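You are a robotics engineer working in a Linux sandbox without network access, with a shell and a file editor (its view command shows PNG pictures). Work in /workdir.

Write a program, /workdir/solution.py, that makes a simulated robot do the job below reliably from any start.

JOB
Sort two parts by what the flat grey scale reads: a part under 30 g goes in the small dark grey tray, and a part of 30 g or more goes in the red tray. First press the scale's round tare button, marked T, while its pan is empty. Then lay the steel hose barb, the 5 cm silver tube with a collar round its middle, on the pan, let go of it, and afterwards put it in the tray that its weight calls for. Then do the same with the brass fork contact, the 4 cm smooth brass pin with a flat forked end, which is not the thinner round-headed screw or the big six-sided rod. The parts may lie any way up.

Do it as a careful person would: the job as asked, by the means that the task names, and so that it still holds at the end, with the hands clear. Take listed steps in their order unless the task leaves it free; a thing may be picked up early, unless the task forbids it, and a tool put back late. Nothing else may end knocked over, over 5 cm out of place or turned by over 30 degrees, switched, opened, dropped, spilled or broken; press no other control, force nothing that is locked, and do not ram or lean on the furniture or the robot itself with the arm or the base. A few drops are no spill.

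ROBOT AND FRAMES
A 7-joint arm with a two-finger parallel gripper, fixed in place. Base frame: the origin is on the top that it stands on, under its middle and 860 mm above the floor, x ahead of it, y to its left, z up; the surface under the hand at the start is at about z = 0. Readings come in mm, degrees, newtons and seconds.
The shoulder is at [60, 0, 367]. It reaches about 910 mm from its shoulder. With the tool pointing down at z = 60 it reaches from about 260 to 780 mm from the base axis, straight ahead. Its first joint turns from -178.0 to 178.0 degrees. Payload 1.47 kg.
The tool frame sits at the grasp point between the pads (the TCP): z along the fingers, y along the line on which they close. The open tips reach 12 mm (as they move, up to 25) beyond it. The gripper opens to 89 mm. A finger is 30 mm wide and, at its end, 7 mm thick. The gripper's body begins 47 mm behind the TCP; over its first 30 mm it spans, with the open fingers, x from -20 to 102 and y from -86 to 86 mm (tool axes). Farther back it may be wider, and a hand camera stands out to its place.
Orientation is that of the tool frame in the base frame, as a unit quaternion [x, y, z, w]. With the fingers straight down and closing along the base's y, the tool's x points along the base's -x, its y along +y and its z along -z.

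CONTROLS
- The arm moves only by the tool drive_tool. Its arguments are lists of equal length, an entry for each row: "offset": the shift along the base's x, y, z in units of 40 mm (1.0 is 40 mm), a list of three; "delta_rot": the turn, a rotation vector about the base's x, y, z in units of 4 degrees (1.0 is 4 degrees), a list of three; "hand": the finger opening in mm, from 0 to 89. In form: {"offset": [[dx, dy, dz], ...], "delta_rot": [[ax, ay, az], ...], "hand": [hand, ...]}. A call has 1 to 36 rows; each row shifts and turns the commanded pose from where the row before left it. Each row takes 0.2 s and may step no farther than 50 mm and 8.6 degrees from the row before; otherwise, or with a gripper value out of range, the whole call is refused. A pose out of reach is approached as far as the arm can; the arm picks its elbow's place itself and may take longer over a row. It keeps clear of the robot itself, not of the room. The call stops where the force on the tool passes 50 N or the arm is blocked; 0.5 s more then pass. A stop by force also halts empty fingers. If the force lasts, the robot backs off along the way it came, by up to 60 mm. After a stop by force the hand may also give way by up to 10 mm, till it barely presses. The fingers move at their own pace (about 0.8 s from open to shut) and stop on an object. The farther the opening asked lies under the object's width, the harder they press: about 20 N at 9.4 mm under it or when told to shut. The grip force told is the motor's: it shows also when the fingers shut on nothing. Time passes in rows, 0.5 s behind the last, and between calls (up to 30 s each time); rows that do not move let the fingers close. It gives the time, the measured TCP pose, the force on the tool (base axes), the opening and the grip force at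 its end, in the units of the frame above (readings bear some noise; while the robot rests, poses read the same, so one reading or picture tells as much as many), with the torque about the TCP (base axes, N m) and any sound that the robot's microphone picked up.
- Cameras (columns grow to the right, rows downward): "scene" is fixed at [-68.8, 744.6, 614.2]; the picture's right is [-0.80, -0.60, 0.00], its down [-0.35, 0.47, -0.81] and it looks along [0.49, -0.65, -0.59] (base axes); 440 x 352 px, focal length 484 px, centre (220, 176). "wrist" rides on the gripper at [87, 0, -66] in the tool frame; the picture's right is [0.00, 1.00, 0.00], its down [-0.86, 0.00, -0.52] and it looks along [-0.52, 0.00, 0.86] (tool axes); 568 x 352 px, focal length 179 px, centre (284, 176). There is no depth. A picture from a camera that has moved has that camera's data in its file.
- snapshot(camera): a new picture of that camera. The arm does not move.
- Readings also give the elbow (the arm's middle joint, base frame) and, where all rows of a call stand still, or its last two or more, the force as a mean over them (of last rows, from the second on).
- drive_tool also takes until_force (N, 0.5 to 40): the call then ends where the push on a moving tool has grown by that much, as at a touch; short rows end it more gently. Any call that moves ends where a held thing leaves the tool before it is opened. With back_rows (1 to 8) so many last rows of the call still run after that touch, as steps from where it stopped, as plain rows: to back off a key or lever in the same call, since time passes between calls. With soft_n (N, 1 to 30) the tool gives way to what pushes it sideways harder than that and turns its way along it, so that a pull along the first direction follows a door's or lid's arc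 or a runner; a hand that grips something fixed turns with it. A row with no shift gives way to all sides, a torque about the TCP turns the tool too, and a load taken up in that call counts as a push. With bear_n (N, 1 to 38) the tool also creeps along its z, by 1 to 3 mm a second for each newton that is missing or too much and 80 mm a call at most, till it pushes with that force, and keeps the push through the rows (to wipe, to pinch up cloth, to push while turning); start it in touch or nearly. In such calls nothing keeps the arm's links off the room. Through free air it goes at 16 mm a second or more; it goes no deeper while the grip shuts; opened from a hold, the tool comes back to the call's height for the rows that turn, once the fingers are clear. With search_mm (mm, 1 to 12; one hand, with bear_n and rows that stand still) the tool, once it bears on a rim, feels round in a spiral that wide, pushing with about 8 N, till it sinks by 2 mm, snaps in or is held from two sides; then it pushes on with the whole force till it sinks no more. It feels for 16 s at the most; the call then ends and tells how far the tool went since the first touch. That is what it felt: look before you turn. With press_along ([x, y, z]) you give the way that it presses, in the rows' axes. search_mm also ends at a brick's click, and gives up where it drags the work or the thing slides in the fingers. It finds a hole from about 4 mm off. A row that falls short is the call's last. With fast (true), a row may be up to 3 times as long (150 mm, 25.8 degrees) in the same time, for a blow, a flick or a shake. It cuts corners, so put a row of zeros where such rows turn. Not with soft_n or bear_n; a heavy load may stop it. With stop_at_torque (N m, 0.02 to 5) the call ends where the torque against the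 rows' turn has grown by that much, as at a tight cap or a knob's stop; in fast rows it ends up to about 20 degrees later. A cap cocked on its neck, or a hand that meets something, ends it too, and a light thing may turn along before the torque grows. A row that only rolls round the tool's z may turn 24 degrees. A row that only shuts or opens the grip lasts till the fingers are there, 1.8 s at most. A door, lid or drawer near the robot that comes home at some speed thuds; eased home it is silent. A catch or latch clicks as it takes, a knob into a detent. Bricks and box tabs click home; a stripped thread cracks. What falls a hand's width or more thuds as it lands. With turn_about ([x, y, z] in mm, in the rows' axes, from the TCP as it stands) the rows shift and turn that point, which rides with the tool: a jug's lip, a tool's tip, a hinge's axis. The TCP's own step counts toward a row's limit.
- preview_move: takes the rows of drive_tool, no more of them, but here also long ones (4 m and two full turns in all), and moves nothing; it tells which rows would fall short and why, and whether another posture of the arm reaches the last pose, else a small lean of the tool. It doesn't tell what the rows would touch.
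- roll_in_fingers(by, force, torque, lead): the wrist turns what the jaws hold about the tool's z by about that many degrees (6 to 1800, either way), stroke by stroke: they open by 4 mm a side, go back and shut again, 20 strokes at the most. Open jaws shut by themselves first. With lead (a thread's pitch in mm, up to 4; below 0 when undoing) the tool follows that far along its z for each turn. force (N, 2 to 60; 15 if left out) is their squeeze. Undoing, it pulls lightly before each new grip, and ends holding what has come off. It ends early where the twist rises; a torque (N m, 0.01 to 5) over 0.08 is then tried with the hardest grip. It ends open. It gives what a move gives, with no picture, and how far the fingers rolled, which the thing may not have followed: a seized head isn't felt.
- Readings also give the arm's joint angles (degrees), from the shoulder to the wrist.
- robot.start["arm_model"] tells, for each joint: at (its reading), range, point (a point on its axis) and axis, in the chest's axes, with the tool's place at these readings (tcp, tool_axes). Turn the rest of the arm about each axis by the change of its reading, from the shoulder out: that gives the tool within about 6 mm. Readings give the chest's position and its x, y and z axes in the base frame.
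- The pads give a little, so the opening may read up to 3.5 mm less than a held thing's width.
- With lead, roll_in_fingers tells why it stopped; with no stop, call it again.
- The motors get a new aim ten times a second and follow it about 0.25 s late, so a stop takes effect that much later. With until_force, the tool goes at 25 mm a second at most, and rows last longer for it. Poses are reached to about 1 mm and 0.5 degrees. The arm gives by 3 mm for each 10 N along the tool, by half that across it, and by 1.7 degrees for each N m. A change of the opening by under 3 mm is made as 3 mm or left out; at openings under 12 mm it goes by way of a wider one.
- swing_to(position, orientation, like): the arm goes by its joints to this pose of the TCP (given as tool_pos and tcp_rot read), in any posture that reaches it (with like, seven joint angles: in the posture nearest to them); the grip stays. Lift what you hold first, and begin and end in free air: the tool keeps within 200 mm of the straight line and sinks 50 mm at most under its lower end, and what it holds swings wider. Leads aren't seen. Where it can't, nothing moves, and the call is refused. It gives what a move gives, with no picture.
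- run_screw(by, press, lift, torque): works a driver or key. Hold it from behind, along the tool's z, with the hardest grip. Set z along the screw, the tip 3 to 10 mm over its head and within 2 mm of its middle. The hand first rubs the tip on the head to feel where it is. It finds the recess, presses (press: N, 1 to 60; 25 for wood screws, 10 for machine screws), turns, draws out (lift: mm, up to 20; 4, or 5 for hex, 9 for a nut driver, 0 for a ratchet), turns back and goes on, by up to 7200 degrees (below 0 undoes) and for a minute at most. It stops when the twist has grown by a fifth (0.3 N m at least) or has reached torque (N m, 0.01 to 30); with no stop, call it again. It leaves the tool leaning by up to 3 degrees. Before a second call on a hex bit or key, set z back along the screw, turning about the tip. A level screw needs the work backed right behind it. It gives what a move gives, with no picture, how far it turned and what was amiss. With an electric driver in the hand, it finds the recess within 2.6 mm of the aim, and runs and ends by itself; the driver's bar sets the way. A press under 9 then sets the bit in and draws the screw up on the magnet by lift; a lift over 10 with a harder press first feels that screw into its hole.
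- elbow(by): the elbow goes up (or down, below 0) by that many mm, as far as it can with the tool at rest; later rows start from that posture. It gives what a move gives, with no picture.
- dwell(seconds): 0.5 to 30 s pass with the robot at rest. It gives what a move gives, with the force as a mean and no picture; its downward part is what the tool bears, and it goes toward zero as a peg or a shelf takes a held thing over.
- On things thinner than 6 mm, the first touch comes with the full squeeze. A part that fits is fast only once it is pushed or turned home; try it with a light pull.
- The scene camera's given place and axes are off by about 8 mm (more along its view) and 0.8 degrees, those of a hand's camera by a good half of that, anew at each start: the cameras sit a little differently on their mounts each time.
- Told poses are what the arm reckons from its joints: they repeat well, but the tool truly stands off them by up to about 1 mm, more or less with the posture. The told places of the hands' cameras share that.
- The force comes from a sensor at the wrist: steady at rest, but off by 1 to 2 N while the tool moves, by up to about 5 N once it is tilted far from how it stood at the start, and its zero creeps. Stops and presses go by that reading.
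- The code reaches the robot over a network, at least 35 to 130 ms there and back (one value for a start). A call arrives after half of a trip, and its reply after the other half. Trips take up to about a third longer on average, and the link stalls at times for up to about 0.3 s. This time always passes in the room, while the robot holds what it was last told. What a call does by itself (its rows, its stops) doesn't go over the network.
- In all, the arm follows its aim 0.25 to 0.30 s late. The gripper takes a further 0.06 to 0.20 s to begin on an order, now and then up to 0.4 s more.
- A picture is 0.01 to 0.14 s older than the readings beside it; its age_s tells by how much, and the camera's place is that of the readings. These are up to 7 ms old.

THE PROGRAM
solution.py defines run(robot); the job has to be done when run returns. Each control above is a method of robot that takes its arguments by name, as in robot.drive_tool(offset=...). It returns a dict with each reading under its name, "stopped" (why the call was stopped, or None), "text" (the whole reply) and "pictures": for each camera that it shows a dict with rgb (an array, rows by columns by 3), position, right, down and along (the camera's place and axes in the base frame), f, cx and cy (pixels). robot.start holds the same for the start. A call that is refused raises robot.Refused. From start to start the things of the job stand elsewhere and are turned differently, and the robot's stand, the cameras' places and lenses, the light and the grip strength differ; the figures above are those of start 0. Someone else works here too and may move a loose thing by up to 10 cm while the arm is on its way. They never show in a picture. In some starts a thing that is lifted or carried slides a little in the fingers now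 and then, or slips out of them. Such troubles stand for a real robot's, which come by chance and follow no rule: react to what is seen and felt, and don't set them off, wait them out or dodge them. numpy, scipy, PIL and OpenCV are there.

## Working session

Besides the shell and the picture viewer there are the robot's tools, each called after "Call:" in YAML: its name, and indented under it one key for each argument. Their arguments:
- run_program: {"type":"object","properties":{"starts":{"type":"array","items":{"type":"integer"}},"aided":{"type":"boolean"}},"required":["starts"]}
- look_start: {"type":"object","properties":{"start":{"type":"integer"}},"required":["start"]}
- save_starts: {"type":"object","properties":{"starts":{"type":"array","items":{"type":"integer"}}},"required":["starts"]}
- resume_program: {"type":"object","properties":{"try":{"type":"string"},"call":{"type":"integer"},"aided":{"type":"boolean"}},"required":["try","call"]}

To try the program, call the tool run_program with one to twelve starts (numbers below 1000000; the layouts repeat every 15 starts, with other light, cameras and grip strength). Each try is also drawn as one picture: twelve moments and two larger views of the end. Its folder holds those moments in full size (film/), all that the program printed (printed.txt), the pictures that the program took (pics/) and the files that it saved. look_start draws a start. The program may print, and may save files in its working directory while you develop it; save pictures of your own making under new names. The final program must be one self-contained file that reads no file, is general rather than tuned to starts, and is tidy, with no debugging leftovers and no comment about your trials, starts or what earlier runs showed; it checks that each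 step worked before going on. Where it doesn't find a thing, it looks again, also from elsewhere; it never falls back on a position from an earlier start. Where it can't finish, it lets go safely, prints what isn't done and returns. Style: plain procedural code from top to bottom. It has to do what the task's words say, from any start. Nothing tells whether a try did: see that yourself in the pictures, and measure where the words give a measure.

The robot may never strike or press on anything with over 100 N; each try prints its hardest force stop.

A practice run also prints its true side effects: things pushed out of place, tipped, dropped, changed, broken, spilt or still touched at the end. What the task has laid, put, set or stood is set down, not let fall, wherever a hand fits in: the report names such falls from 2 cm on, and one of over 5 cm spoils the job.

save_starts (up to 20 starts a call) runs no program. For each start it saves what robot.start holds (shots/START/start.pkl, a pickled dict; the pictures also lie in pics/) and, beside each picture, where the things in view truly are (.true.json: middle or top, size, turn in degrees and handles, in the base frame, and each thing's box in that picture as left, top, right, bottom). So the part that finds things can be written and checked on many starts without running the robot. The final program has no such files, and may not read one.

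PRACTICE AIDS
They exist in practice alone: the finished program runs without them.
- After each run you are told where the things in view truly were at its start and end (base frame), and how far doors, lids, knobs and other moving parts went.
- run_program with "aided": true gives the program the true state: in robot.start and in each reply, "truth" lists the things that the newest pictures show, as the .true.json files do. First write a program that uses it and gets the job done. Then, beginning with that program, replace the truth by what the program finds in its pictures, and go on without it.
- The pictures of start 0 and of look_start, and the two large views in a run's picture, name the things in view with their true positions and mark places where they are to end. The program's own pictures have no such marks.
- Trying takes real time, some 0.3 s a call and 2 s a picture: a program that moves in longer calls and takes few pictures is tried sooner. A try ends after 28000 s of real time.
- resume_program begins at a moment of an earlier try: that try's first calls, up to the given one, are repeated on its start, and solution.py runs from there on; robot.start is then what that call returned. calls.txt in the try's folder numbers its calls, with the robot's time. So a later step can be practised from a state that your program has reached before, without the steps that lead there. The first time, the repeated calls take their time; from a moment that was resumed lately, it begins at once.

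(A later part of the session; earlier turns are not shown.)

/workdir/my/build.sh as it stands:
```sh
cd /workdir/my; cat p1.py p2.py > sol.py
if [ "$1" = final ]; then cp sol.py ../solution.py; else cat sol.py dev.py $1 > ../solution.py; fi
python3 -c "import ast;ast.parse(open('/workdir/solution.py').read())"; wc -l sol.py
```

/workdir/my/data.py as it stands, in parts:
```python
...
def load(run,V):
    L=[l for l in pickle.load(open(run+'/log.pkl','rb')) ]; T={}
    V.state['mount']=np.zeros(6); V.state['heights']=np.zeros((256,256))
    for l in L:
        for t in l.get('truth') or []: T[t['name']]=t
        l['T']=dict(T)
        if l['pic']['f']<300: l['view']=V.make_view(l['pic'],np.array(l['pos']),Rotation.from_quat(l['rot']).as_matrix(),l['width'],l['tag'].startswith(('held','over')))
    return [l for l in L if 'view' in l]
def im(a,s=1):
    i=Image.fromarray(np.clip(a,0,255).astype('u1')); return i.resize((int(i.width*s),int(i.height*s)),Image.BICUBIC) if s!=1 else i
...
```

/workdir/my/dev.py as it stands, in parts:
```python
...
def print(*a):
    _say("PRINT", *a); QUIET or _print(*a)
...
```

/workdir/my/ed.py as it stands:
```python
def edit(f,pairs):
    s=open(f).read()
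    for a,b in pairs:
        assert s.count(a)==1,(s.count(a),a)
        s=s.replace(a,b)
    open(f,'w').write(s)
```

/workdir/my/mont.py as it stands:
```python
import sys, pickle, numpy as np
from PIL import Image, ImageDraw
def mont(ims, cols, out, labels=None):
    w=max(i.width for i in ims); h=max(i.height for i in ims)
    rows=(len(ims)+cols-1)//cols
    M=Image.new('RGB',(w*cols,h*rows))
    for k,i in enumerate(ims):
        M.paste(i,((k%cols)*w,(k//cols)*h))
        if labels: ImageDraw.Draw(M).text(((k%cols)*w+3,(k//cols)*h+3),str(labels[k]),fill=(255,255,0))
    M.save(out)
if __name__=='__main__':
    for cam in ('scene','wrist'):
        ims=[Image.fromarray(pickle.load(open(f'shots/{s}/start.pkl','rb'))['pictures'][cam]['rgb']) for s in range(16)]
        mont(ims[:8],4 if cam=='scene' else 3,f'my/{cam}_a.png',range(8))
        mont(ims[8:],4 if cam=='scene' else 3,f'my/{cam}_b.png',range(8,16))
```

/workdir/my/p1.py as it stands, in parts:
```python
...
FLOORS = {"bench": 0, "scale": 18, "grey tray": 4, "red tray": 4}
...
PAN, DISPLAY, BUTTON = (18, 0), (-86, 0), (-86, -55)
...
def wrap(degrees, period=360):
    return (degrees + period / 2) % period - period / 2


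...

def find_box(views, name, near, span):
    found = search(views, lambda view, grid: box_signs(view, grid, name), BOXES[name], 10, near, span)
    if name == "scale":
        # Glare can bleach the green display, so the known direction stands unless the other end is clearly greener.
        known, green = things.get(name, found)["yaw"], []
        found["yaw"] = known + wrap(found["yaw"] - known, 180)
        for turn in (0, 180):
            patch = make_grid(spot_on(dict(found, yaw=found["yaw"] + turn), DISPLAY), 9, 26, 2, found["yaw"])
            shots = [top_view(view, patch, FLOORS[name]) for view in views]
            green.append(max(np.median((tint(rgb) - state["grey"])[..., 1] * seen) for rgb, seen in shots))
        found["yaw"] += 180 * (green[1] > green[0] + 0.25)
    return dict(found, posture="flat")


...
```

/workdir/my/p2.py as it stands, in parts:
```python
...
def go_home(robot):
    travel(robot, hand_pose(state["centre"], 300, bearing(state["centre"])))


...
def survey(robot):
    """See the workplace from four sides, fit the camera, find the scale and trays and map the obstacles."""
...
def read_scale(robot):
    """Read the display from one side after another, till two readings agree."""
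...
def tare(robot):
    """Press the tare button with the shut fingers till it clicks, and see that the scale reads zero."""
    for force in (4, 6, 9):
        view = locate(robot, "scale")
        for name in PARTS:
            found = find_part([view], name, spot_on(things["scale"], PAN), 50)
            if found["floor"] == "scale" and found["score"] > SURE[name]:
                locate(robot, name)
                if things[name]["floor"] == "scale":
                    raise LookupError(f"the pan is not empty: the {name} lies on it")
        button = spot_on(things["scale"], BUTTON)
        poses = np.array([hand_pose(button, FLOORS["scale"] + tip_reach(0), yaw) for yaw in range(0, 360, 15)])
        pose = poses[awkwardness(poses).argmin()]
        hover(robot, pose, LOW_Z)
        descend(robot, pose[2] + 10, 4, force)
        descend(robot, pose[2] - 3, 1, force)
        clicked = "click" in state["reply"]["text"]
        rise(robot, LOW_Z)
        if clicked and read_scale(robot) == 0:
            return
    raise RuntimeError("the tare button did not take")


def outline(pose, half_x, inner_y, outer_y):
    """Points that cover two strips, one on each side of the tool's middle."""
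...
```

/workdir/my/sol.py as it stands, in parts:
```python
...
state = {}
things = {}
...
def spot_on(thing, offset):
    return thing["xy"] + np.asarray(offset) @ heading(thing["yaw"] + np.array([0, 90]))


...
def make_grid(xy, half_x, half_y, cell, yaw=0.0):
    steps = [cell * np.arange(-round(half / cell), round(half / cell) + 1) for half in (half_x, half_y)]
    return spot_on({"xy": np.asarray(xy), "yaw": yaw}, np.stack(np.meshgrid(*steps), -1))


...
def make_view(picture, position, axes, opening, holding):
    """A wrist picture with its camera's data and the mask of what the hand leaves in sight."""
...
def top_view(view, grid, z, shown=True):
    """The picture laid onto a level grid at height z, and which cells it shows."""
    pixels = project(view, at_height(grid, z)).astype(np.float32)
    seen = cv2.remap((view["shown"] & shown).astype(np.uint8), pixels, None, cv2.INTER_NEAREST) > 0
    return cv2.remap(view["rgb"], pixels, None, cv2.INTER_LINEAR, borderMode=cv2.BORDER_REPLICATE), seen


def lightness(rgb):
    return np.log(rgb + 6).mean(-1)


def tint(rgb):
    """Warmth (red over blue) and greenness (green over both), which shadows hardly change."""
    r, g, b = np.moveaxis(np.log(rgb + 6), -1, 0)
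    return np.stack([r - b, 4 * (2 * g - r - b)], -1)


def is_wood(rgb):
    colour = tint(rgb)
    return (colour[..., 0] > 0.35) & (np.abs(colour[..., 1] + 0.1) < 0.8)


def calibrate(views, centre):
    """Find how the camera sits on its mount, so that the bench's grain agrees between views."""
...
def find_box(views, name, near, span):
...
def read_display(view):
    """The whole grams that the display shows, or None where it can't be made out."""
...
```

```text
truly, at the start (base frame, mm): parts scale tare button middle [310.0, 446.0, 19.0], slid to -0.0 (shut 0.0, open 2.0); steel hose barb middle [322.0, 251.0, 9.0], turned -135.0 degrees; parts scale pan top [423.0, 412.0, 18.0], turned -135.0 degrees; count tray top [358.0, 132.0, 4.0], turned -37.0 degrees; brass fork contact middle [587.0, 361.0, 6.0], turned -135.0 degrees; reject tray top [638.0, 141.0, 4.0], turned -38.0 degrees; heat dial of the dryer middle [427.0, 1.0, 155.0], turned to -90.0 degrees (shut -90.0, open 90.0); start key of the dryer middle [386.0, -54.0, 152.0], slid to -0.0 (shut 0.0, open 2.0); power switch of the dryer middle [532.0, 97.0, 150.0], turned to 9.0 degrees (shut 9.0, open -9.0); parts dryer middle [540.0, -66.0, 103.0], turned -135.0 degrees; drawer of the parts dryer middle [479.0, -6.0, 59.0], slid to 0.0 (shut 0.0, open 160.0); bottom second small parts cabinet drawer middle [688.0, -110.0, 419.0], slid to 0.0 (shut 0.0, open 125.0); bottom left small parts cabinet drawer middle [756.0, -41.0, 419.0], slid to 0.0 (shut 0.0, open 125.0); grey counting tray middle [358.0, 132.0, 9.0], turned -37.0 degrees; red tray for rejects middle [638.0, 141.0, 11.0], turned -38.0 degrees; lever of the compression tester middle [819.0, 110.0, 335.0], turned to -0.0 degrees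 (shut 0.0, open 110.0)
truly, at the end (base frame, mm): parts scale tare button middle [310.0, 446.0, 19.0], slid to -0.0 (shut 0.0, open 2.0); steel hose barb middle [356.0, 133.0, 13.0], turned -36.0 degrees; parts scale pan top [423.0, 412.0, 18.0], turned -135.0 degrees; count tray top [359.0, 132.0, 4.0], turned -37.0 degrees; brass fork contact middle [636.0, 136.0, 10.0], turned -140.0 degrees; reject tray top [638.0, 141.0, 4.0], turned -38.0 degrees; power switch of the dryer middle [532.0, 97.0, 150.0], turned to 9.0 degrees (shut 9.0, open -9.0); heat dial of the dryer middle [427.0, 1.0, 155.0], turned to -90.0 degrees (shut -90.0, open 90.0); parts scale middle [410.0, 424.0, 9.0], turned -135.0 degrees; grey counting tray middle [359.0, 132.0, 9.0], turned -37.0 degrees; vice jaw middle [148.0, 347.0, 70.0], slid to 0.0 (shut 0.0, open 80.0); start key of the dryer middle [386.0, -54.0, 152.0], slid to -0.0 (shut 0.0, open 2.0); zero key of the tester middle [770.0, 228.0, 217.0], slid to -0.0 (shut 0.0, open 2.0); drawer of the parts dryer middle [479.0, -6.0, 59.0], slid to 0.0 (shut 0.0, open 160.0); red tray for rejects middle [638.0, 141.0, 11.0], turned -38.0 degrees; pen middle [684.0, 342.0, 5.0], turned -131.0 degrees
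truly, parts that move: parts scale tare button slides from 0 (shut) to 2 (open) mm: -0 at the start, -0 to 1.4 on the way, -0 at the end; heat dial of the dryer turns from -90 (shut) to 90 (open) degrees: -90 at the start, -90 to -90 on the way, -90 at the end; start key of the dryer slides from 0 (shut) to 2 (open) mm: -0 at the start, -0 to -0 on the way, -0 at the end; power switch of the dryer turns from 9 (shut) to -9 (open) degrees: 9 at the start, 9 to 9 on the way, 9 at the end; drawer of the parts dryer slides from 0 (shut) to 160 (open) mm: 0 at the start, 0 to 0 on the way, 0 at the end; bottom second small parts cabinet drawer slides from 0 (shut) to 125 (open) mm: 0 at the start, 0 to 0 on the way, 0 at the end; bottom left small parts cabinet drawer slides from 0 (shut) to 125 (open) mm: 0 at the start, 0 to 0 on the way, 0 at the end; lever of the compression tester turns from 0 (shut) to 110 (open) degrees: -0 at the start, -0 to -0 on the way, -0 at the end
The hose barb weighs 25 g.
The hose barb lies in the grey tray.
The fork contact weighs 36 g.
The fork contact lies in the red tray.

start 137: the program ran to its end; ended at 232 s after 166 calls; force stops 0; side effects: none; picture: runs/030_start137/film.png
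truly, at the start (base frame, mm): parts scale tare button middle [310.0, 446.0, 19.0], slid to -0.0 (shut 0.0, open 2.0); steel hose barb middle [322.0, 251.0, 9.0], turned -135.0 degrees; parts scale pan top [423.0, 412.0, 18.0], turned -135.0 degrees; count tray top [309.0, 91.0, 4.0], turned 133.0 degrees; brass fork contact middle [587.0, 361.0, 6.0], turned -135.0 degrees; reject tray top [501.0, 252.0, 4.0], turned -54.0 degrees; heat dial of the dryer middle [427.0, 1.0, 155.0], turned to -90.0 degrees (shut -90.0, open 90.0); start key of the dryer middle [386.0, -54.0, 152.0], slid to -0.0 (shut 0.0, open 2.0); parts dryer middle [540.0, -66.0, 103.0], turned -135.0 degrees; power switch of the dryer middle [532.0, 97.0, 150.0], turned to 9.0 degrees (shut 9.0, open -9.0); drawer of the parts dryer middle [479.0, -6.0, 59.0], slid to 0.0 (shut 0.0, open 160.0); grey counting tray middle [309.0, 91.0, 9.0], turned 133.0 degrees; lever of the compression tester middle [819.0, 110.0, 335.0], turned to -0.0 degrees (shut 0.0, open 110.0); threaded nickel sleeve middle [534.0, 240.0, 12.0], turned -34.0 degrees; parts dryer plug middle [840.0, -62.0, 170.0], turned -135.0 degrees; red tray for rejects middle [501.0, 252.0, 11.0], turned -54.0 degrees
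truly, at the end (base frame, mm): parts scale tare button middle [310.0, 446.0, 19.0], slid to -0.0 (shut 0.0, open 2.0); steel hose barb middle [302.0, 98.0, 13.0], turned 133.0 degrees; parts scale pan top [423.0, 412.0, 18.0], turned -135.0 degrees; count tray top [309.0, 91.0, 4.0], turned 133.0 degrees; brass fork contact middle [490.0, 259.0, 10.0], turned -147.0 degrees; reject tray top [501.0, 252.0, 4.0], turned -54.0 degrees; power switch of the dryer middle [532.0, 97.0, 150.0], turned to 9.0 degrees (shut 9.0, open -9.0); parts scale middle [410.0, 424.0, 9.0], turned -135.0 degrees; red tray for rejects middle [501.0, 252.0, 11.0], turned -54.0 degrees; vice jaw middle [148.0, 347.0, 70.0], slid to 0.0 (shut 0.0, open 80.0); threaded nickel sleeve middle [535.0, 240.0, 12.0], turned -34.0 degrees; heat dial of the dryer middle [427.0, 1.0, 155.0], turned to -90.0 degrees (shut -90.0, open 90.0); grey counting tray middle [309.0, 91.0, 9.0], turned 133.0 degrees; vice screw bar middle [95.0, 400.0, 46.0], turned to 0.0 degrees (shut 0.0, open 200.0); start key of the dryer middle [386.0, -54.0, 152.0], slid to -0.0 (shut 0.0, open 2.0); drawer of the parts dryer middle [479.0, -6.0, 59.0], slid to 0.0 (shut 0.0, open 160.0)
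truly, parts that move: parts scale tare button slides from 0 (shut) to 2 (open) mm: -0 at the start, -0 to 1.4 on the way, -0 at the end; heat dial of the dryer turns from -90 (shut) to 90 (open) degrees: -90 at the start, -90 to -90 on the way, -90 at the end; start key of the dryer slides from 0 (shut) to 2 (open) mm: -0 at the start, -0 to -0 on the way, -0 at the end; power switch of the dryer turns from 9 (shut) to -9 (open) degrees: 9 at the start, 9 to 9 on the way, 9 at the end; drawer of the parts dryer slides from 0 (shut) to 160 (open) mm: 0 at the start, 0 to 0 on the way, 0 at the end; lever of the compression tester turns from 0 (shut) to 110 (open) degrees: -0 at the start, -0 to -0 on the way, -0 at the end; zero key of the tester slides from 0 (shut) to 2 (open) mm: -0 at the start, -0 to -0 on the way, -0 at the end; ram of the tester slides from 0 (shut) to 76 (open) mm: -0 at the start, -0 to -0 on the way, -0 at the end
The hose barb weighs 25 g.
Trying again: the grey tray doesn't show where it was.
The hose barb lies in the grey tray.
The fork contact weighs 36 g.
The fork contact lies in the red tray.

start 138: the program ran to its end; ended at 273 s after 190 calls; force stops 0; side effects: none; picture: runs/030_start138/film.png
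truly, at the start (base frame, mm): parts scale tare button middle [346.0, 482.0, 19.0], slid to -0.0 (shut 0.0, open 2.0); steel hose barb middle [357.0, 286.0, 9.0], turned -135.0 degrees; parts scale pan top [458.0, 447.0, 18.0], turned -135.0 degrees; count tray top [618.0, 205.0, 4.0], turned 135.0 degrees; brass fork contact middle [622.0, 396.0, 6.0], turned -135.0 degrees; reject tray top [429.0, 197.0, 4.0], turned -24.0 degrees; heat dial of the dryer middle [462.0, 37.0, 155.0], turned to -90.0 degrees (shut -90.0, open 90.0); red tray for rejects middle [429.0, 197.0, 11.0], turned -24.0 degrees; threaded nickel sleeve middle [465.0, 203.0, 12.0], turned -4.0 degrees; start key of the dryer middle [422.0, -19.0, 152.0], slid to -0.0 (shut 0.0, open 2.0); vice jaw middle [183.0, 382.0, 70.0], slid to 0.0 (shut 0.0, open 80.0); parts scale middle [445.0, 460.0, 9.0], turned -135.0 degrees; drawer of the parts dryer middle [515.0, 30.0, 59.0], slid to 0.0 (shut 0.0, open 160.0); grey counting tray middle [618.0, 205.0, 9.0], turned 135.0 degrees; vice screw bar middle [131.0, 435.0, 46.0], turned to 0.0 degrees (shut 0.0, open 200.0); parts dryer middle [576.0, -31.0, 103.0], turned -135.0 degrees
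truly, at the end (base frame, mm): parts scale tare button middle [346.0, 482.0, 19.0], slid to -0.0 (shut 0.0, open 2.0); steel hose barb middle [613.0, 211.0, 13.0], turned -106.0 degrees; parts scale pan top [458.0, 447.0, 18.0], turned -135.0 degrees; count tray top [618.0, 205.0, 4.0], turned 135.0 degrees; brass fork contact middle [420.0, 202.0, 10.0], turned -101.0 degrees; reject tray top [429.0, 197.0, 4.0], turned -24.0 degrees; power switch of the dryer middle [567.0, 133.0, 150.0], turned to 9.0 degrees (shut 9.0, open -9.0); vice jaw middle [183.0, 382.0, 70.0], slid to 0.0 (shut 0.0, open 80.0); red tray for rejects middle [429.0, 197.0, 11.0], turned -24.0 degrees; threaded nickel sleeve middle [465.0, 203.0, 12.0], turned -4.0 degrees; parts scale middle [445.0, 460.0, 9.0], turned -135.0 degrees; heat dial of the dryer middle [462.0, 37.0, 155.0], turned to -90.0 degrees (shut -90.0, open 90.0); vice screw bar middle [131.0, 435.0, 46.0], turned to 0.0 degrees (shut 0.0, open 200.0); start key of the dryer middle [422.0, -19.0, 152.0], slid to -0.0 (shut 0.0, open 2.0); grey counting tray middle [618.0, 205.0, 9.0], turned 135.0 degrees; drawer of the parts dryer middle [515.0, 30.0, 59.0], slid to 0.0 (shut 0.0, open 160.0)
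truly, parts that move: parts scale tare button slides from 0 (shut) to 2 (open) mm: -0 at the start, -0 to 1.4 on the way, -0 at the end; heat dial of the dryer turns from -90 (shut) to 90 (open) degrees: -90 at the start, -90 to -90 on the way, -90 at the end; start key of the dryer slides from 0 (shut) to 2 (open) mm: -0 at the start, -0 to -0 on the way, -0 at the end; vice jaw slides from 0 (shut) to 80 (open) mm: 0 at the start, 0 to 0 on the way, 0 at the end; drawer of the parts dryer slides from 0 (shut) to 160 (open) mm: 0 at the start, 0 to 0 on the way, 0 at the end; vice screw bar turns from 0 (shut) to 200 (open) degrees: 0 at the start, 0 to 0 on the way, 0 at the end; lever of the compression tester turns from 0 (shut) to 110 (open) degrees: -0 at the start, -0 to -0 on the way, -0 at the end; zero key of the tester slides from 0 (shut) to 2 (open) mm: -0 at the start, -0 to -0 on the way, -0 at the end
The hose barb weighs 25 g.
The hose barb lies in the grey tray.
The fork contact weighs 36 g.
Trying again: the fork contact slipped out of the fingers.
The fork contact lies in the red tray.

start 139: the program ran to its end; ended at 238 s after 166 calls; force stops 0; side effects: none; picture: runs/030_start139/film.png
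truly, at the start (base frame, mm): parts scale tare button middle [310.0, 446.0, 19.0], slid to -0.0 (shut 0.0, open 2.0); steel hose barb middle [322.0, 251.0, 9.0], turned -135.0 degrees; parts scale pan top [423.0, 412.0, 18.0], turned -135.0 degrees; count tray top [383.0, 84.0, 4.0], turned -172.0 degrees; brass fork contact middle [587.0, 361.0, 6.0], turned -135.0 degrees; reject tray top [622.0, 191.0, 4.0], turned -116.0 degrees; heat dial of the dryer middle [427.0, 1.0, 155.0], turned to -90.0 degrees (shut -90.0, open 90.0); start key of the dryer middle [386.0, -54.0, 152.0], slid to -0.0 (shut 0.0, open 2.0); parts dryer middle [540.0, -66.0, 103.0], turned -135.0 degrees; power switch of the dryer middle [532.0, 97.0, 150.0], turned to 9.0 degrees (shut 9.0, open -9.0); drawer of the parts dryer middle [479.0, -6.0, 59.0], slid to 0.0 (shut 0.0, open 160.0); grey counting tray middle [383.0, 84.0, 9.0], turned -172.0 degrees; bottom left small parts cabinet drawer middle [756.0, -41.0, 419.0], slid to 0.0 (shut 0.0, open 125.0); red tray for rejects middle [622.0, 191.0, 11.0], turned -116.0 degrees; parts dryer plug middle [840.0, -62.0, 170.0], turned -135.0 degrees; zero key of the tester middle [770.0, 228.0, 217.0], slid to -0.0 (shut 0.0, open 2.0)
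truly, at the end (base frame, mm): parts scale tare button middle [310.0, 446.0, 19.0], slid to -0.0 (shut 0.0, open 2.0); steel hose barb middle [378.0, 84.0, 13.0], turned -50.0 degrees; parts scale pan top [423.0, 412.0, 18.0], turned -135.0 degrees; count tray top [383.0, 84.0, 4.0], turned -172.0 degrees; brass fork contact middle [631.0, 196.0, 10.0], turned 120.0 degrees; reject tray top [622.0, 191.0, 4.0], turned -116.0 degrees; power switch of the dryer middle [532.0, 97.0, 150.0], turned to 9.0 degrees (shut 9.0, open -9.0); parts scale middle [410.0, 424.0, 9.0], turned -135.0 degrees; heat dial of the dryer middle [427.0, 1.0, 155.0], turned to -90.0 degrees (shut -90.0, open 90.0); vice jaw middle [148.0, 347.0, 70.0], slid to 0.0 (shut 0.0, open 80.0); grey counting tray middle [383.0, 84.0, 9.0], turned -172.0 degrees; start key of the dryer middle [386.0, -54.0, 152.0], slid to -0.0 (shut 0.0, open 2.0); zero key of the tester middle [770.0, 228.0, 217.0], slid to -0.0 (shut 0.0, open 2.0); red tray for rejects middle [622.0, 191.0, 11.0], turned -116.0 degrees; threaded nickel sleeve middle [627.0, 155.0, 12.0], turned -96.0 degrees; drawer of the parts dryer middle [479.0, -6.0, 59.0], slid to 0.0 (shut 0.0, open 160.0)
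truly, parts that move: parts scale tare button slides from 0 (shut) to 2 (open) mm: -0 at the start, -0 to 1.5 on the way, -0 at the end; heat dial of the dryer turns from -90 (shut) to 90 (open) degrees: -90 at the start, -90 to -90 on the way, -90 at the end; start key of the dryer slides from 0 (shut) to 2 (open) mm: -0 at the start, -0 to -0 on the way, -0 at the end; power switch of the dryer turns from 9 (shut) to -9 (open) degrees: 9 at the start, 9 to 9 on the way, 9 at the end; drawer of the parts dryer slides from 0 (shut) to 160 (open) mm: 0 at the start, 0 to 0 on the way, 0 at the end; bottom left small parts cabinet drawer slides from 0 (shut) to 125 (open) mm: 0 at the start, 0 to 0 on the way, 0 at the end; zero key of the tester slides from 0 (shut) to 2 (open) mm: -0 at the start, -0 to -0 on the way, -0 at the end; ram of the tester slides from 0 (shut) to 76 (open) mm: -0 at the start, -0 to -0 on the way, -0 at the end
The hose barb weighs 25 g.
The hose barb lies in the grey tray.
The fork contact weighs 36 g.
The fork contact lies in the red tray.

start 140: the program ran to its end; ended at 105 s after 71 calls; force stops 0; side effects: none; picture: runs/030_start140/film.png
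truly, at the start (base frame, mm): parts scale tare button middle [310.0, 446.0, 19.0], slid to -0.0 (shut 0.0, open 2.0); steel hose barb middle [322.0, 251.0, 9.0], turned -135.0 degrees; parts scale pan top [423.0, 412.0, 18.0], turned -135.0 degrees; count tray top [436.0, 128.0, 4.0], turned -159.0 degrees; brass fork contact middle [587.0, 361.0, 6.0], turned -135.0 degrees; reject tray top [598.0, 204.0, 4.0], turned -103.0 degrees; power switch of the dryer middle [532.0, 97.0, 150.0], turned to 9.0 degrees (shut 9.0, open -9.0); heat dial of the dryer middle [427.0, 1.0, 155.0], turned to -90.0 degrees (shut -90.0, open 90.0); grey counting tray middle [436.0, 128.0, 9.0], turned -159.0 degrees; parts scale middle [410.0, 424.0, 9.0], turned -135.0 degrees; start key of the dryer middle [386.0, -54.0, 152.0], slid to -0.0 (shut 0.0, open 2.0); vice jaw middle [148.0, 347.0, 70.0], slid to 0.0 (shut 0.0, open 80.0); red tray for rejects middle [598.0, 204.0, 11.0], turned -103.0 degrees; drawer of the parts dryer middle [479.0, -6.0, 59.0], slid to 0.0 (shut 0.0, open 160.0); parts dryer middle [540.0, -66.0, 103.0], turned -135.0 degrees; vice screw bar middle [95.0, 400.0, 46.0], turned to 0.0 degrees (shut 0.0, open 200.0)
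truly, at the end (base frame, mm): parts scale tare button middle [310.0, 446.0, 19.0], slid to -0.0 (shut 0.0, open 2.0); steel hose barb middle [322.0, 251.0, 9.0], turned -135.0 degrees; parts scale pan top [423.0, 412.0, 18.0], turned -135.0 degrees; count tray top [436.0, 128.0, 4.0], turned -159.0 degrees; brass fork contact middle [587.0, 361.0, 6.0], turned -135.0 degrees; reject tray top [598.0, 204.0, 4.0], turned -103.0 degrees; power switch of the dryer middle [532.0, 97.0, 150.0], turned to 9.0 degrees (shut 9.0, open -9.0); parts scale middle [410.0, 424.0, 9.0], turned -135.0 degrees; heat dial of the dryer middle [427.0, 1.0, 155.0], turned to -90.0 degrees (shut -90.0, open 90.0); grey counting tray middle [436.0, 128.0, 9.0], turned -159.0 degrees; vice jaw middle [148.0, 347.0, 70.0], slid to 0.0 (shut 0.0, open 80.0); red tray for rejects middle [598.0, 204.0, 11.0], turned -103.0 degrees; threaded nickel sleeve middle [610.0, 171.0, 12.0], turned -83.0 degrees; start key of the dryer middle [386.0, -54.0, 152.0], slid to -0.0 (shut 0.0, open 2.0); drawer of the parts dryer middle [479.0, -6.0, 59.0], slid to 0.0 (shut 0.0, open 160.0); vice screw bar middle [95.0, 400.0, 46.0], turned to 0.0 degrees (shut 0.0, open 200.0)
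truly, parts that move: parts scale tare button slides from 0 (shut) to 2 (open) mm: -0 at the start, -0 to -0 on the way, -0 at the end; power switch of the dryer turns from 9 (shut) to -9 (open) degrees: 9 at the start, 9 to 9 on the way, 9 at the end; heat dial of the dryer turns from -90 (shut) to 90 (open) degrees: -90 at the start, -90 to -90 on the way, -90 at the end; start key of the dryer slides from 0 (shut) to 2 (open) mm: -0 at the start, -0 to -0 on the way, -0 at the end; vice jaw slides from 0 (shut) to 80 (open) mm: 0 at the start, 0 to 0 on the way, 0 at the end; drawer of the parts dryer slides from 0 (shut) to 160 (open) mm: 0 at the start, 0 to 0 on the way, 0 at the end; vice screw bar turns from 0 (shut) to 200 (open) degrees: 0 at the start, 0 to 0 on the way, 0 at the end; ram of the tester slides from 0 (shut) to 76 (open) mm: -0 at the start, -0 to -0 on the way, -0 at the end
Stopped: the tare button did not take. Not done: tare the scale; weigh and sort the hose barb; weigh and sort the fork contact.

start 141: the program ran to its end; ended at 305 s after 195 calls; force stops 0; side effects: none; picture: runs/030_start141/film.png
truly, at the start (base frame, mm): parts scale tare button middle [275.0, 411.0, 19.0], slid to -0.0 (shut 0.0, open 2.0); steel hose barb middle [286.0, 215.0, 9.0], turned -135.0 degrees; parts scale pan top [387.0, 376.0, 18.0], turned -135.0 degrees; count tray top [325.0, 105.0, 4.0], turned -22.0 degrees; brass fork contact middle [551.0, 325.0, 6.0], turned -135.0 degrees; reject tray top [673.0, 65.0, 4.0], turned -63.0 degrees; vice jaw middle [113.0, 311.0, 70.0], slid to 0.0 (shut 0.0, open 80.0); vice screw bar middle [60.0, 364.0, 46.0], turned to 0.0 degrees (shut 0.0, open 200.0); parts scale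 middle [375.0, 389.0, 9.0], turned -135.0 degrees; grey counting tray middle [325.0, 105.0, 9.0], turned -22.0 degrees; power switch of the dryer middle [497.0, 62.0, 150.0], turned to 9.0 degrees (shut 9.0, open -9.0)
truly, at the end (base frame, mm): parts scale tare button middle [275.0, 411.0, 19.0], slid to -0.0 (shut 0.0, open 2.0); steel hose barb middle [316.0, 109.0, 13.0], turned -21.0 degrees; parts scale pan top [387.0, 376.0, 18.0], turned -135.0 degrees; count tray top [325.0, 105.0, 4.0], turned -22.0 degrees; brass fork contact middle [667.0, 66.0, 10.0], turned 120.0 degrees; reject tray top [673.0, 65.0, 4.0], turned -63.0 degrees; power switch of the dryer middle [497.0, 62.0, 150.0], turned to 9.0 degrees (shut 9.0, open -9.0); zero key of the tester middle [735.0, 193.0, 217.0], slid to -0.0 (shut 0.0, open 2.0); heat dial of the dryer middle [392.0, -34.0, 155.0], turned to -90.0 degrees (shut -90.0, open 90.0); parts scale middle [375.0, 389.0, 9.0], turned -135.0 degrees; grey counting tray middle [325.0, 105.0, 9.0], turned -22.0 degrees; ram of the tester middle [774.0, 159.0, 238.0], slid to -0.0 (shut 0.0, open 76.0); pen middle [648.0, 306.0, 5.0], turned -131.0 degrees; drawer of the parts dryer middle [444.0, -41.0, 59.0], slid to 0.0 (shut 0.0, open 160.0); start key of the dryer middle [351.0, -89.0, 152.0], slid to -0.0 (shut 0.0, open 2.0); lever of the compression tester middle [784.0, 74.0, 335.0], turned to -0.0 degrees (shut 0.0, open 110.0)
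truly, parts that move: parts scale tare button slides from 0 (shut) to 2 (open) mm: -0 at the start, -0 to 1.4 on the way, -0 at the end; vice jaw slides from 0 (shut) to 80 (open) mm: 0 at the start, 0 to 0 on the way, 0 at the end; vice screw bar turns from 0 (shut) to 200 (open) degrees: 0 at the start, 0 to 0 on the way, 0 at the end; power switch of the dryer turns from 9 (shut) to -9 (open) degrees: 9 at the start, 9 to 9 on the way, 9 at the end; heat dial of the dryer turns from -90 (shut) to 90 (open) degrees: -90 at the start, -90 to -90 on the way, -90 at the end; start key of the dryer slides from 0 (shut) to 2 (open) mm: -0 at the start, -0 to -0 on the way, -0 at the end; bottom second small parts cabinet drawer slides from 0 (shut) to 125 (open) mm: 0 at the start, 0 to 0 on the way, 0 at the end; zero key of the tester slides from 0 (shut) to 2 (open) mm: -0 at the start, -0 to -0 on the way, -0 at the end
Trying again: the hose barb slipped out of the fingers.
The hose barb weighs 25 g.
Trying again: the hose barb slipped out of the fingers.
The hose barb lies in the grey tray.
The fork contact weighs 36 g.
The fork contact lies in the red tray.
```

View /workdir/runs/030_start140/film.png

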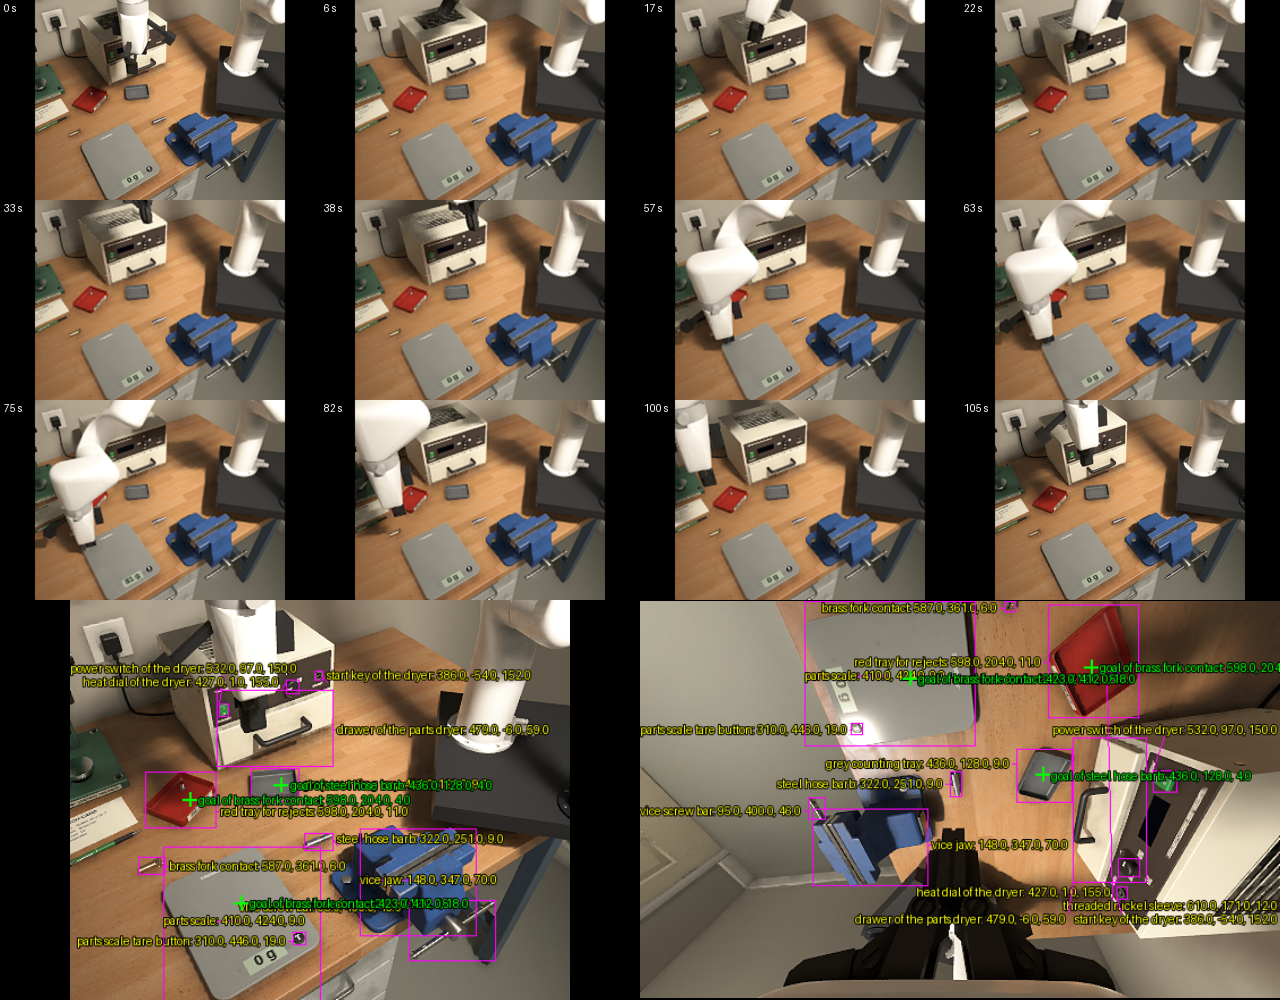

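```bash
cd /workdir; ls runs/030_start140/pics | head -60 | tr '\n' ' '; cat my/data.py | head -60
```

```text
000_scene.json 000_scene.png 000_wrist.json 000_wrist.png 005_wrist.json 005_wrist.png 008_wrist.json 008_wrist.png 012_wrist.json 012_wrist.png 015_wrist.json 015_wrist.png 019_wrist.json 019_wrist.png 022_wrist.json 022_wrist.png 026_wrist.json 026_wrist.png 029_wrist.json 029_wrist.png 033_wrist.json 033_wrist.png 036_wrist.json 036_wrist.png 040_wrist.json 040_wrist.png 043_wrist.json 043_wrist.png 047_wrist.json 047_wrist.png 053_wrist.json 053_wrist.png 064_wrist.json 064_wrist.png 075_wrist.json 075_wrist.png import pickle,glob,sys,time,numpy as np
sys.path.insert(0,'/workdir/my')
from scipy.spatial.transform import Rotation
from PIL import Image
from mont import mont
np.set_printoptions(precision=2,suppress=True,linewidth=170)
RUNS=sorted(glob.glob('/workdir/runs/00[5-9]_start*'))
NAMES={'scale':'parts scale','grey tray':'grey counting tray','red tray':'red tray for rejects','hose barb':'steel hose barb','fork contact':'brass fork contact'}
def load(run,V):
    L=[l for l in pickle.load(open(run+'/log.pkl','rb')) ]; T={}
    V.state['mount']=np.zeros(6); V.state['heights']=np.zeros((256,256))
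    for l in L:
        for t in l.get('truth') or []: T[t['name']]=t
        l['T']=dict(T)
        if l['pic']['f']<300: l['view']=V.make_view(l['pic'],np.array(l['pos']),Rotation.from_quat(l['rot']).as_matrix(),l['width'],l['tag'].startswith(('held','over')))
    return [l for l in L if 'view' in l]
def im(a,s=1):
    i=Image.fromarray(np.clip(a,0,255).astype('u1')); return i.resize((int(i.width*s),int(i.height*s)),Image.BICUBIC) if s!=1 else i
def load2(run,V):
    L,O=pickle.load(open(sorted(glob.glob('/workdir/runs/'+run+'/log2.pkl'))[-1],'rb'))
    for l in L:
        V.state.update(l['st']); l['view']=V.make_view(l['pic'],l['pos'],l['axes'],l['width'],l['held'])
    if O is not None:
        V.state['obstacles']=V.cKDTree(O); H=np.zeros((256,256)); np.maximum.at(H,tuple((O[:,:2]/8).round().astype(int).T+128),O[:,2]); V.state['heights']=V.ndimage.maximum_filter(H,3)
    V.state.update({'ruled out':[],'missed':[],'bumps':[]})
    if hasattr(V,'map_clutter') and len(L)>13:
        at(L,13,V); V.state['clutter']=True; V.map_clutter([L[j]['view'] for j in (1,4,7,10)])
    return L
def at(L,k,V):
    l=L[k]; V.state.update(l['st']); V.things.clear(); V.things.update(l['things']); V.state['held']=l['held']
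    V.state['reply']={'tool_pos':l['pos'],'tcp_rot':Rotation.from_matrix(l['axes']).as_quat(),'width':l['width']}
    return l['view']
def obsmap(V,S,tree,cell=1.6):
    import cv2,warnings; warnings.simplefilter('ignore')
    g=V.make_grid((450,250),450,450,cell); sh=[V.top_view(v,g,0) for v in S]
    base=np.nanmedian(np.array([np.where(s[...,None],r,np.nan) for r,s in sh]),0); I=np.ascontiguousarray(np.nan_to_num(base).astype('u1'))
    top={}
    for x,y,z in tree.data.tolist(): top[x,y]=max(z,top.get((x,y),0))
    for (x,y),z in top.items():
        c=cv2.applyColorMap(np.uint8([[min(255,z*0.57)]]),cv2.COLORMAP_JET)[0,0][::-1].tolist()
        cv2.circle(I,(int(x/cell),int((y+200)/cell)),1,c,-1)
    return im(I)
```

```bash
cd /workdir; cat runs/030_start140/pics/008_wrist.json; cat my/mont.py; cat > my/replay.py <<'E'
import json,glob,numpy as np
from PIL import Image
def views_of(run,V,width=0.0):
    out=[]
    for f in sorted(glob.glob('/workdir/runs/'+run+'/pics/*_wrist.png'))[1:]:
        j=json.load(open(f[:-3]+'json')); rgb=np.array(Image.open(f).convert('RGB'))
        pic=dict(j,rgb=rgb)
        A=np.column_stack([j['right'],j['down'],j['along']])
        C=np.column_stack([[0,1,0],[-0.856,0,-0.517],[-0.517,0,0.856]])
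        axes=A@C.T; pos=np.array(j['position'])-axes@V.CAMERA
        out.append(V.make_view(pic,pos,axes,width,None))
    return out
E
```

```text
{"position": [304.9, 393.0, 469.3], "right": [-0.8013, -0.5982, 0.0001], "down": [-0.5867, 0.7859, 0.195], "along": [-0.1168, 0.1562, -0.9808], "f": 178.9, "cx": 284.0, "cy": 176.0, "age_s": 0.017}import sys, pickle, numpy as np
from PIL import Image, ImageDraw
def mont(ims, cols, out, labels=None):
    w=max(i.width for i in ims); h=max(i.height for i in ims)
    rows=(len(ims)+cols-1)//cols
    M=Image.new('RGB',(w*cols,h*rows))
    for k,i in enumerate(ims):
        M.paste(i,((k%cols)*w,(k//cols)*h))
        if labels: ImageDraw.Draw(M).text(((k%cols)*w+3,(k//cols)*h+3),str(labels[k]),fill=(255,255,0))
    M.save(out)
if __name__=='__main__':
    for cam in ('scene','wrist'):
        ims=[Image.fromarray(pickle.load(open(f'shots/{s}/start.pkl','rb'))['pictures'][cam]['rgb']) for s in range(16)]
        mont(ims[:8],4 if cam=='scene' else 3,f'my/{cam}_a.png',range(8))
        mont(ims[8:],4 if cam=='scene' else 3,f'my/{cam}_b.png',range(8,16))
```

```bash
cd /workdir/my; cat > t43.py <<'E'
from data import *; import sol as V; from replay import views_of
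W=views_of('030_start140',V)
V.state.update({"mount":np.zeros(6),"held":None,"clutter":True,"ruled out":[]})
v=W[0]; wood=v["rgb"][V.is_wood(v["rgb"])&v["shown"]]
V.state["grey"]=np.median(V.tint(wood),0)-(0.59,0.05); V.state["light"]=np.percentile(V.lightness(wood),75)
S=[W[k] for k in (1,4,7,10)]
c=np.array([408.,289.])
for _ in range(2): V.calibrate(S,c)
print(V.state['grey'],V.state['mount'])
f=V.find_box(S,'scale',c,400); print(f)
ims=[]
for k in (0,1,4,7,10,13,14,15):
    v=W[k]; g=[]
    for yaw in (-45,135):
        t=dict(f,yaw=yaw); patch=V.make_grid(V.spot_on(t,V.DISPLAY),9,26,2,yaw); rgb,seen=V.top_view(v,patch,18)
        g.append(np.median((V.tint(rgb)-V.state['grey'])[...,1]*seen))
    rd=[]
    for yaw in (-45,135):
        V.things['scale']=dict(f,yaw=yaw); rd.append(V.read_display(v))
    print(k,np.round(g,2),rd)
    ims.append(im(V.top_view(v,V.make_grid(f['xy'],125,100,1,-45),18)[0][::-1]))
mont(ims,4,'v.png')
E
python3 t43.py
```

```text
Traceback (most recent call last):
  File "/workdir/my/t43.py", line 2, in <module>
    W=views_of('030_start140',V)
  File "/workdir/my/replay.py", line 11, in views_of
    out.append(V.make_view(pic,pos,axes,width,None))
               ~~~~~~~~~~~^^^^^^^^^^^^^^^^^^^^^^^^^
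  File "/workdir/my/sol.py", line 130, in make_view
    hand = [covered(view, np.array([(x, y, z) for y, z in outline for x in (-deep, deep)]) @ axes.T + position)
            ~~~~~~~^^^^^^^^^^^^^^^^^^^^^^^^^^^^^^^^^^^^^^^^^^^^^^^^^^^^^^^^^^^^^^^^^^^^^^^^^^^^^^^^^^^^^^^^^^^^
  File "/workdir/my/sol.py", line 115, in covered
    return cv2.fillConvexPoly(mask, cv2.convexHull(np.round(project(view, corners)).astype(np.int32)), 1) > 0
                                                            ~~~~~~~^^^^^^^^^^^^^^^
  File "/workdir/my/sol.py", line 100, in project
    place, axes = camera_pose(view)
                  ~~~~~~~~~~~^^^^^^
  File "/workdir/my/sol.py", line 94, in camera_pose
    mount = state["mount"] if mount is None else mount
            ~~~~~^^^^^^^^^
KeyError: 'mount'
```

View /workdir/my/v.png

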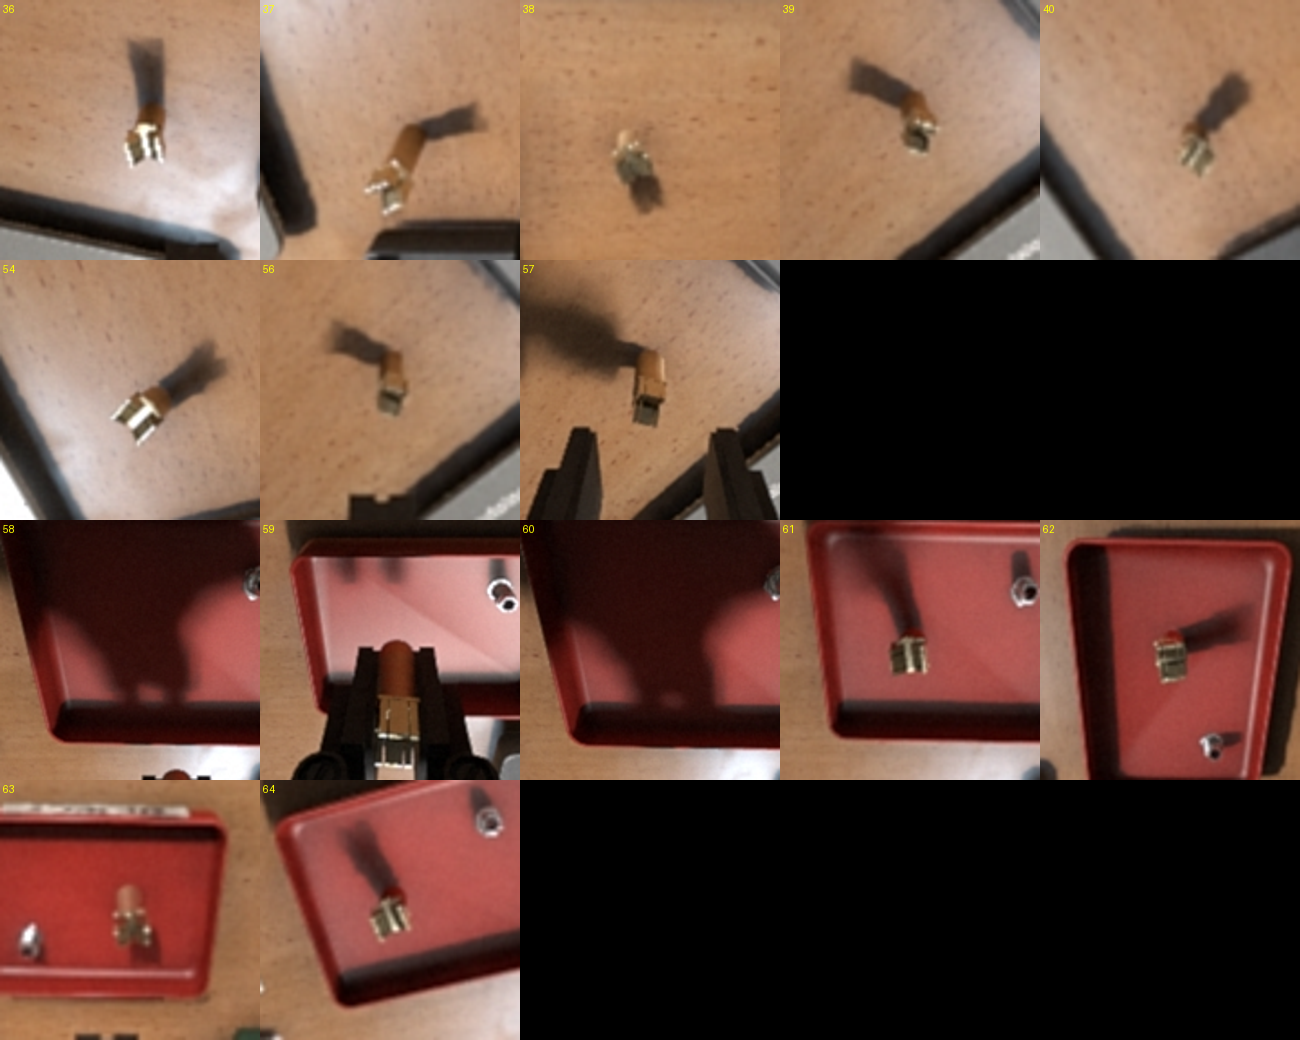

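```bash
cd /workdir/my; sed -i "s/^W=views_of('030_start140',V)/V.state['mount']=np.zeros(6); W=views_of('030_start140',V)/" t43.py; python3 t43.py
```

```text
[0.11 0.26] [ 3.71 -1.11 -0.16  0.07 -0.2   0.17]
{'score': np.float32(0.7760978), 'xy': array([409.67, 424.  ]), 'yaw': np.float64(315.0), 'posture': 'flat'}
0 [0.42 0.  ] [0, None]
1 [0.56 0.  ] [0, None]
4 [ 0.39 -0.01] [0, None]
7 [0.42 0.  ] [0, None]
10 [0.57 0.  ] [0, None]
13 [-0.26  0.02] [None, None]
14 [-0.26  0.03] [None, None]
15 [-0.15  0.02] [None, None]
```

View /workdir/my/v.png

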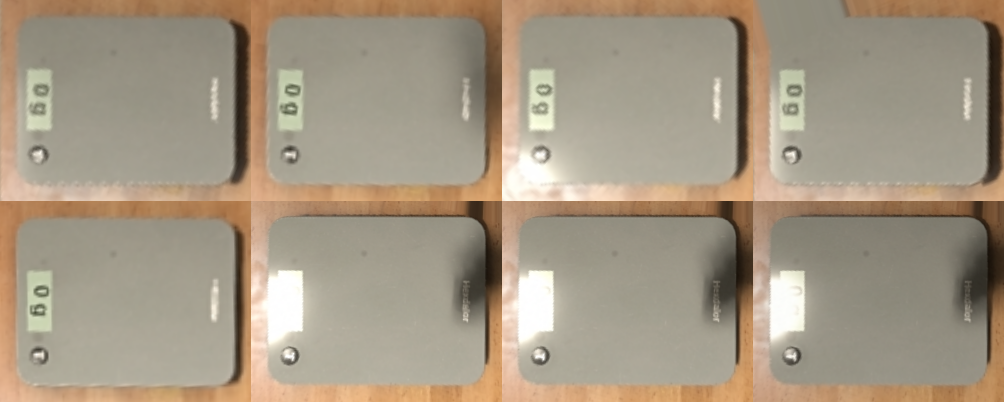

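```bash
cd /workdir/my; python3 - <<'E'
from ed import edit
edit('p1.py',[('''    if name == "scale":
        # Glare can bleach the green display, so the known direction stands unless the other end is clearly greener.
        known, green = things.get(name, found)["yaw"], []
        found["yaw"] = known + wrap(found["yaw"] - known, 180)
        for turn in (0, 180):
            patch = make_grid(spot_on(dict(found, yaw=found["yaw"] + turn), DISPLAY), 9, 26, 2, found["yaw"])
            shots = [top_view(view, patch, FLOORS[name]) for view in views]
            green.append(max(np.median((tint(rgb) - state["grey"])[..., 1] * seen) for rgb, seen in shots))
        found["yaw"] += 180 * (green[1] > green[0] + 0.25)
    return dict(found, posture="flat")
''','''    known = things.get(name, found)["yaw"]
    found["yaw"] = known + wrap(found["yaw"] - known, 180)
    # The green display tells the scale's ends apart, but glare can bleach it in any one view.
    if name == "scale" and len(views) > 1:
        found["yaw"] = max(found["yaw"] + np.array([0, 180]), key=lambda yaw: display_green(views, dict(found, yaw=yaw)))
    return dict(found, posture="flat")
'''),
('''def find_box(views, name, near, span):
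''','''def display_green(views, scale):
    """The most green that any view shows where a scale so placed has its display."""
    shots = [top_view(view, make_grid(spot_on(scale, DISPLAY), 9, 26, 2, scale["yaw"]), FLOORS["scale"]) for view in views]
    return max(np.median((tint(rgb) - state["grey"])[..., 1] * seen) for rgb, seen in shots)


def find_box(views, name, near, span):
''')])
edit('p2.py',[('''        if clicked and read_scale(robot) == 0:
            return
''','''        if clicked and read_scale(robot) == 0:
            return
        if not clicked:
            go_home(robot)
            survey(robot)
''')])
E
sh build.sh; cat > t44.py <<'E'
from data import *; import sol as V
from multiprocessing import Pool
def one(f):
    try:
        L,O=pickle.load(open(f,'rb'))
        if len(L)<15 or 'scale' not in L[13]['things']: return None
        V.state.update(L[13]['st']); V.state['held']=None
        S=[V.make_view(L[k]['pic'],L[k]['pos'],L[k]['axes'],L[k]['width'],None) for k in (1,4,7,10)]
        sc=L[13]['things']['scale']
        a=[V.display_green([v],dict(sc,yaw=-45)) for v in S]; b=[V.display_green([v],dict(sc,yaw=135)) for v in S]
        return round(max(a)-max(b),2),f.split('/')[-2],np.round(a,2),np.round(b,2)
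    except Exception as e: return None
R=[r for r in Pool(6).map(one,sorted(glob.glob('/workdir/runs/0[12]*/log2.pkl'))) if r]
R.sort(key=lambda r:r[0]); print(len(R))
for r in R[:8]+R[-2:]: print(*r)
E
python3 t44.py; nproc
```

```text
954 sol.py
75
0.52 020_start65 [0.54 0.37 0.46 0.54] [0.02 0.01 0.   0.01]
0.54 019_start65 [0.51 0.37 0.45 0.56] [0.01 0.01 0.01 0.02]
0.54 023_start111 [0.55 0.23 0.16 0.56] [ 0.01 -0.01 -0.    0.01]
0.55 019_start66 [0.55 0.21 0.15 0.58] [0.01 0.03 0.03 0.03]
0.55 019_start69 [0.54 0.21 0.38 0.56] [-0.01  0.01  0.01  0.01]
0.55 019_start73 [0.57 0.41 0.45 0.57] [ 0.02 -0.02 -0.02 -0.02]
0.55 021_start81 [0.56 0.24 0.18 0.58] [0.03 0.02 0.02 0.02]
0.55 024_start126 [0.   0.   0.55 0.  ] [ 0.   -0.03 -0.04 -0.02]
0.63 013_start51 [0.63 0.28 0.22 0.66] [0.02 0.   0.01 0.02]
0.63 025_start115 [0.65 0.25 0.37 0.65] [0.02 0.02 0.02 0.01]
2
```

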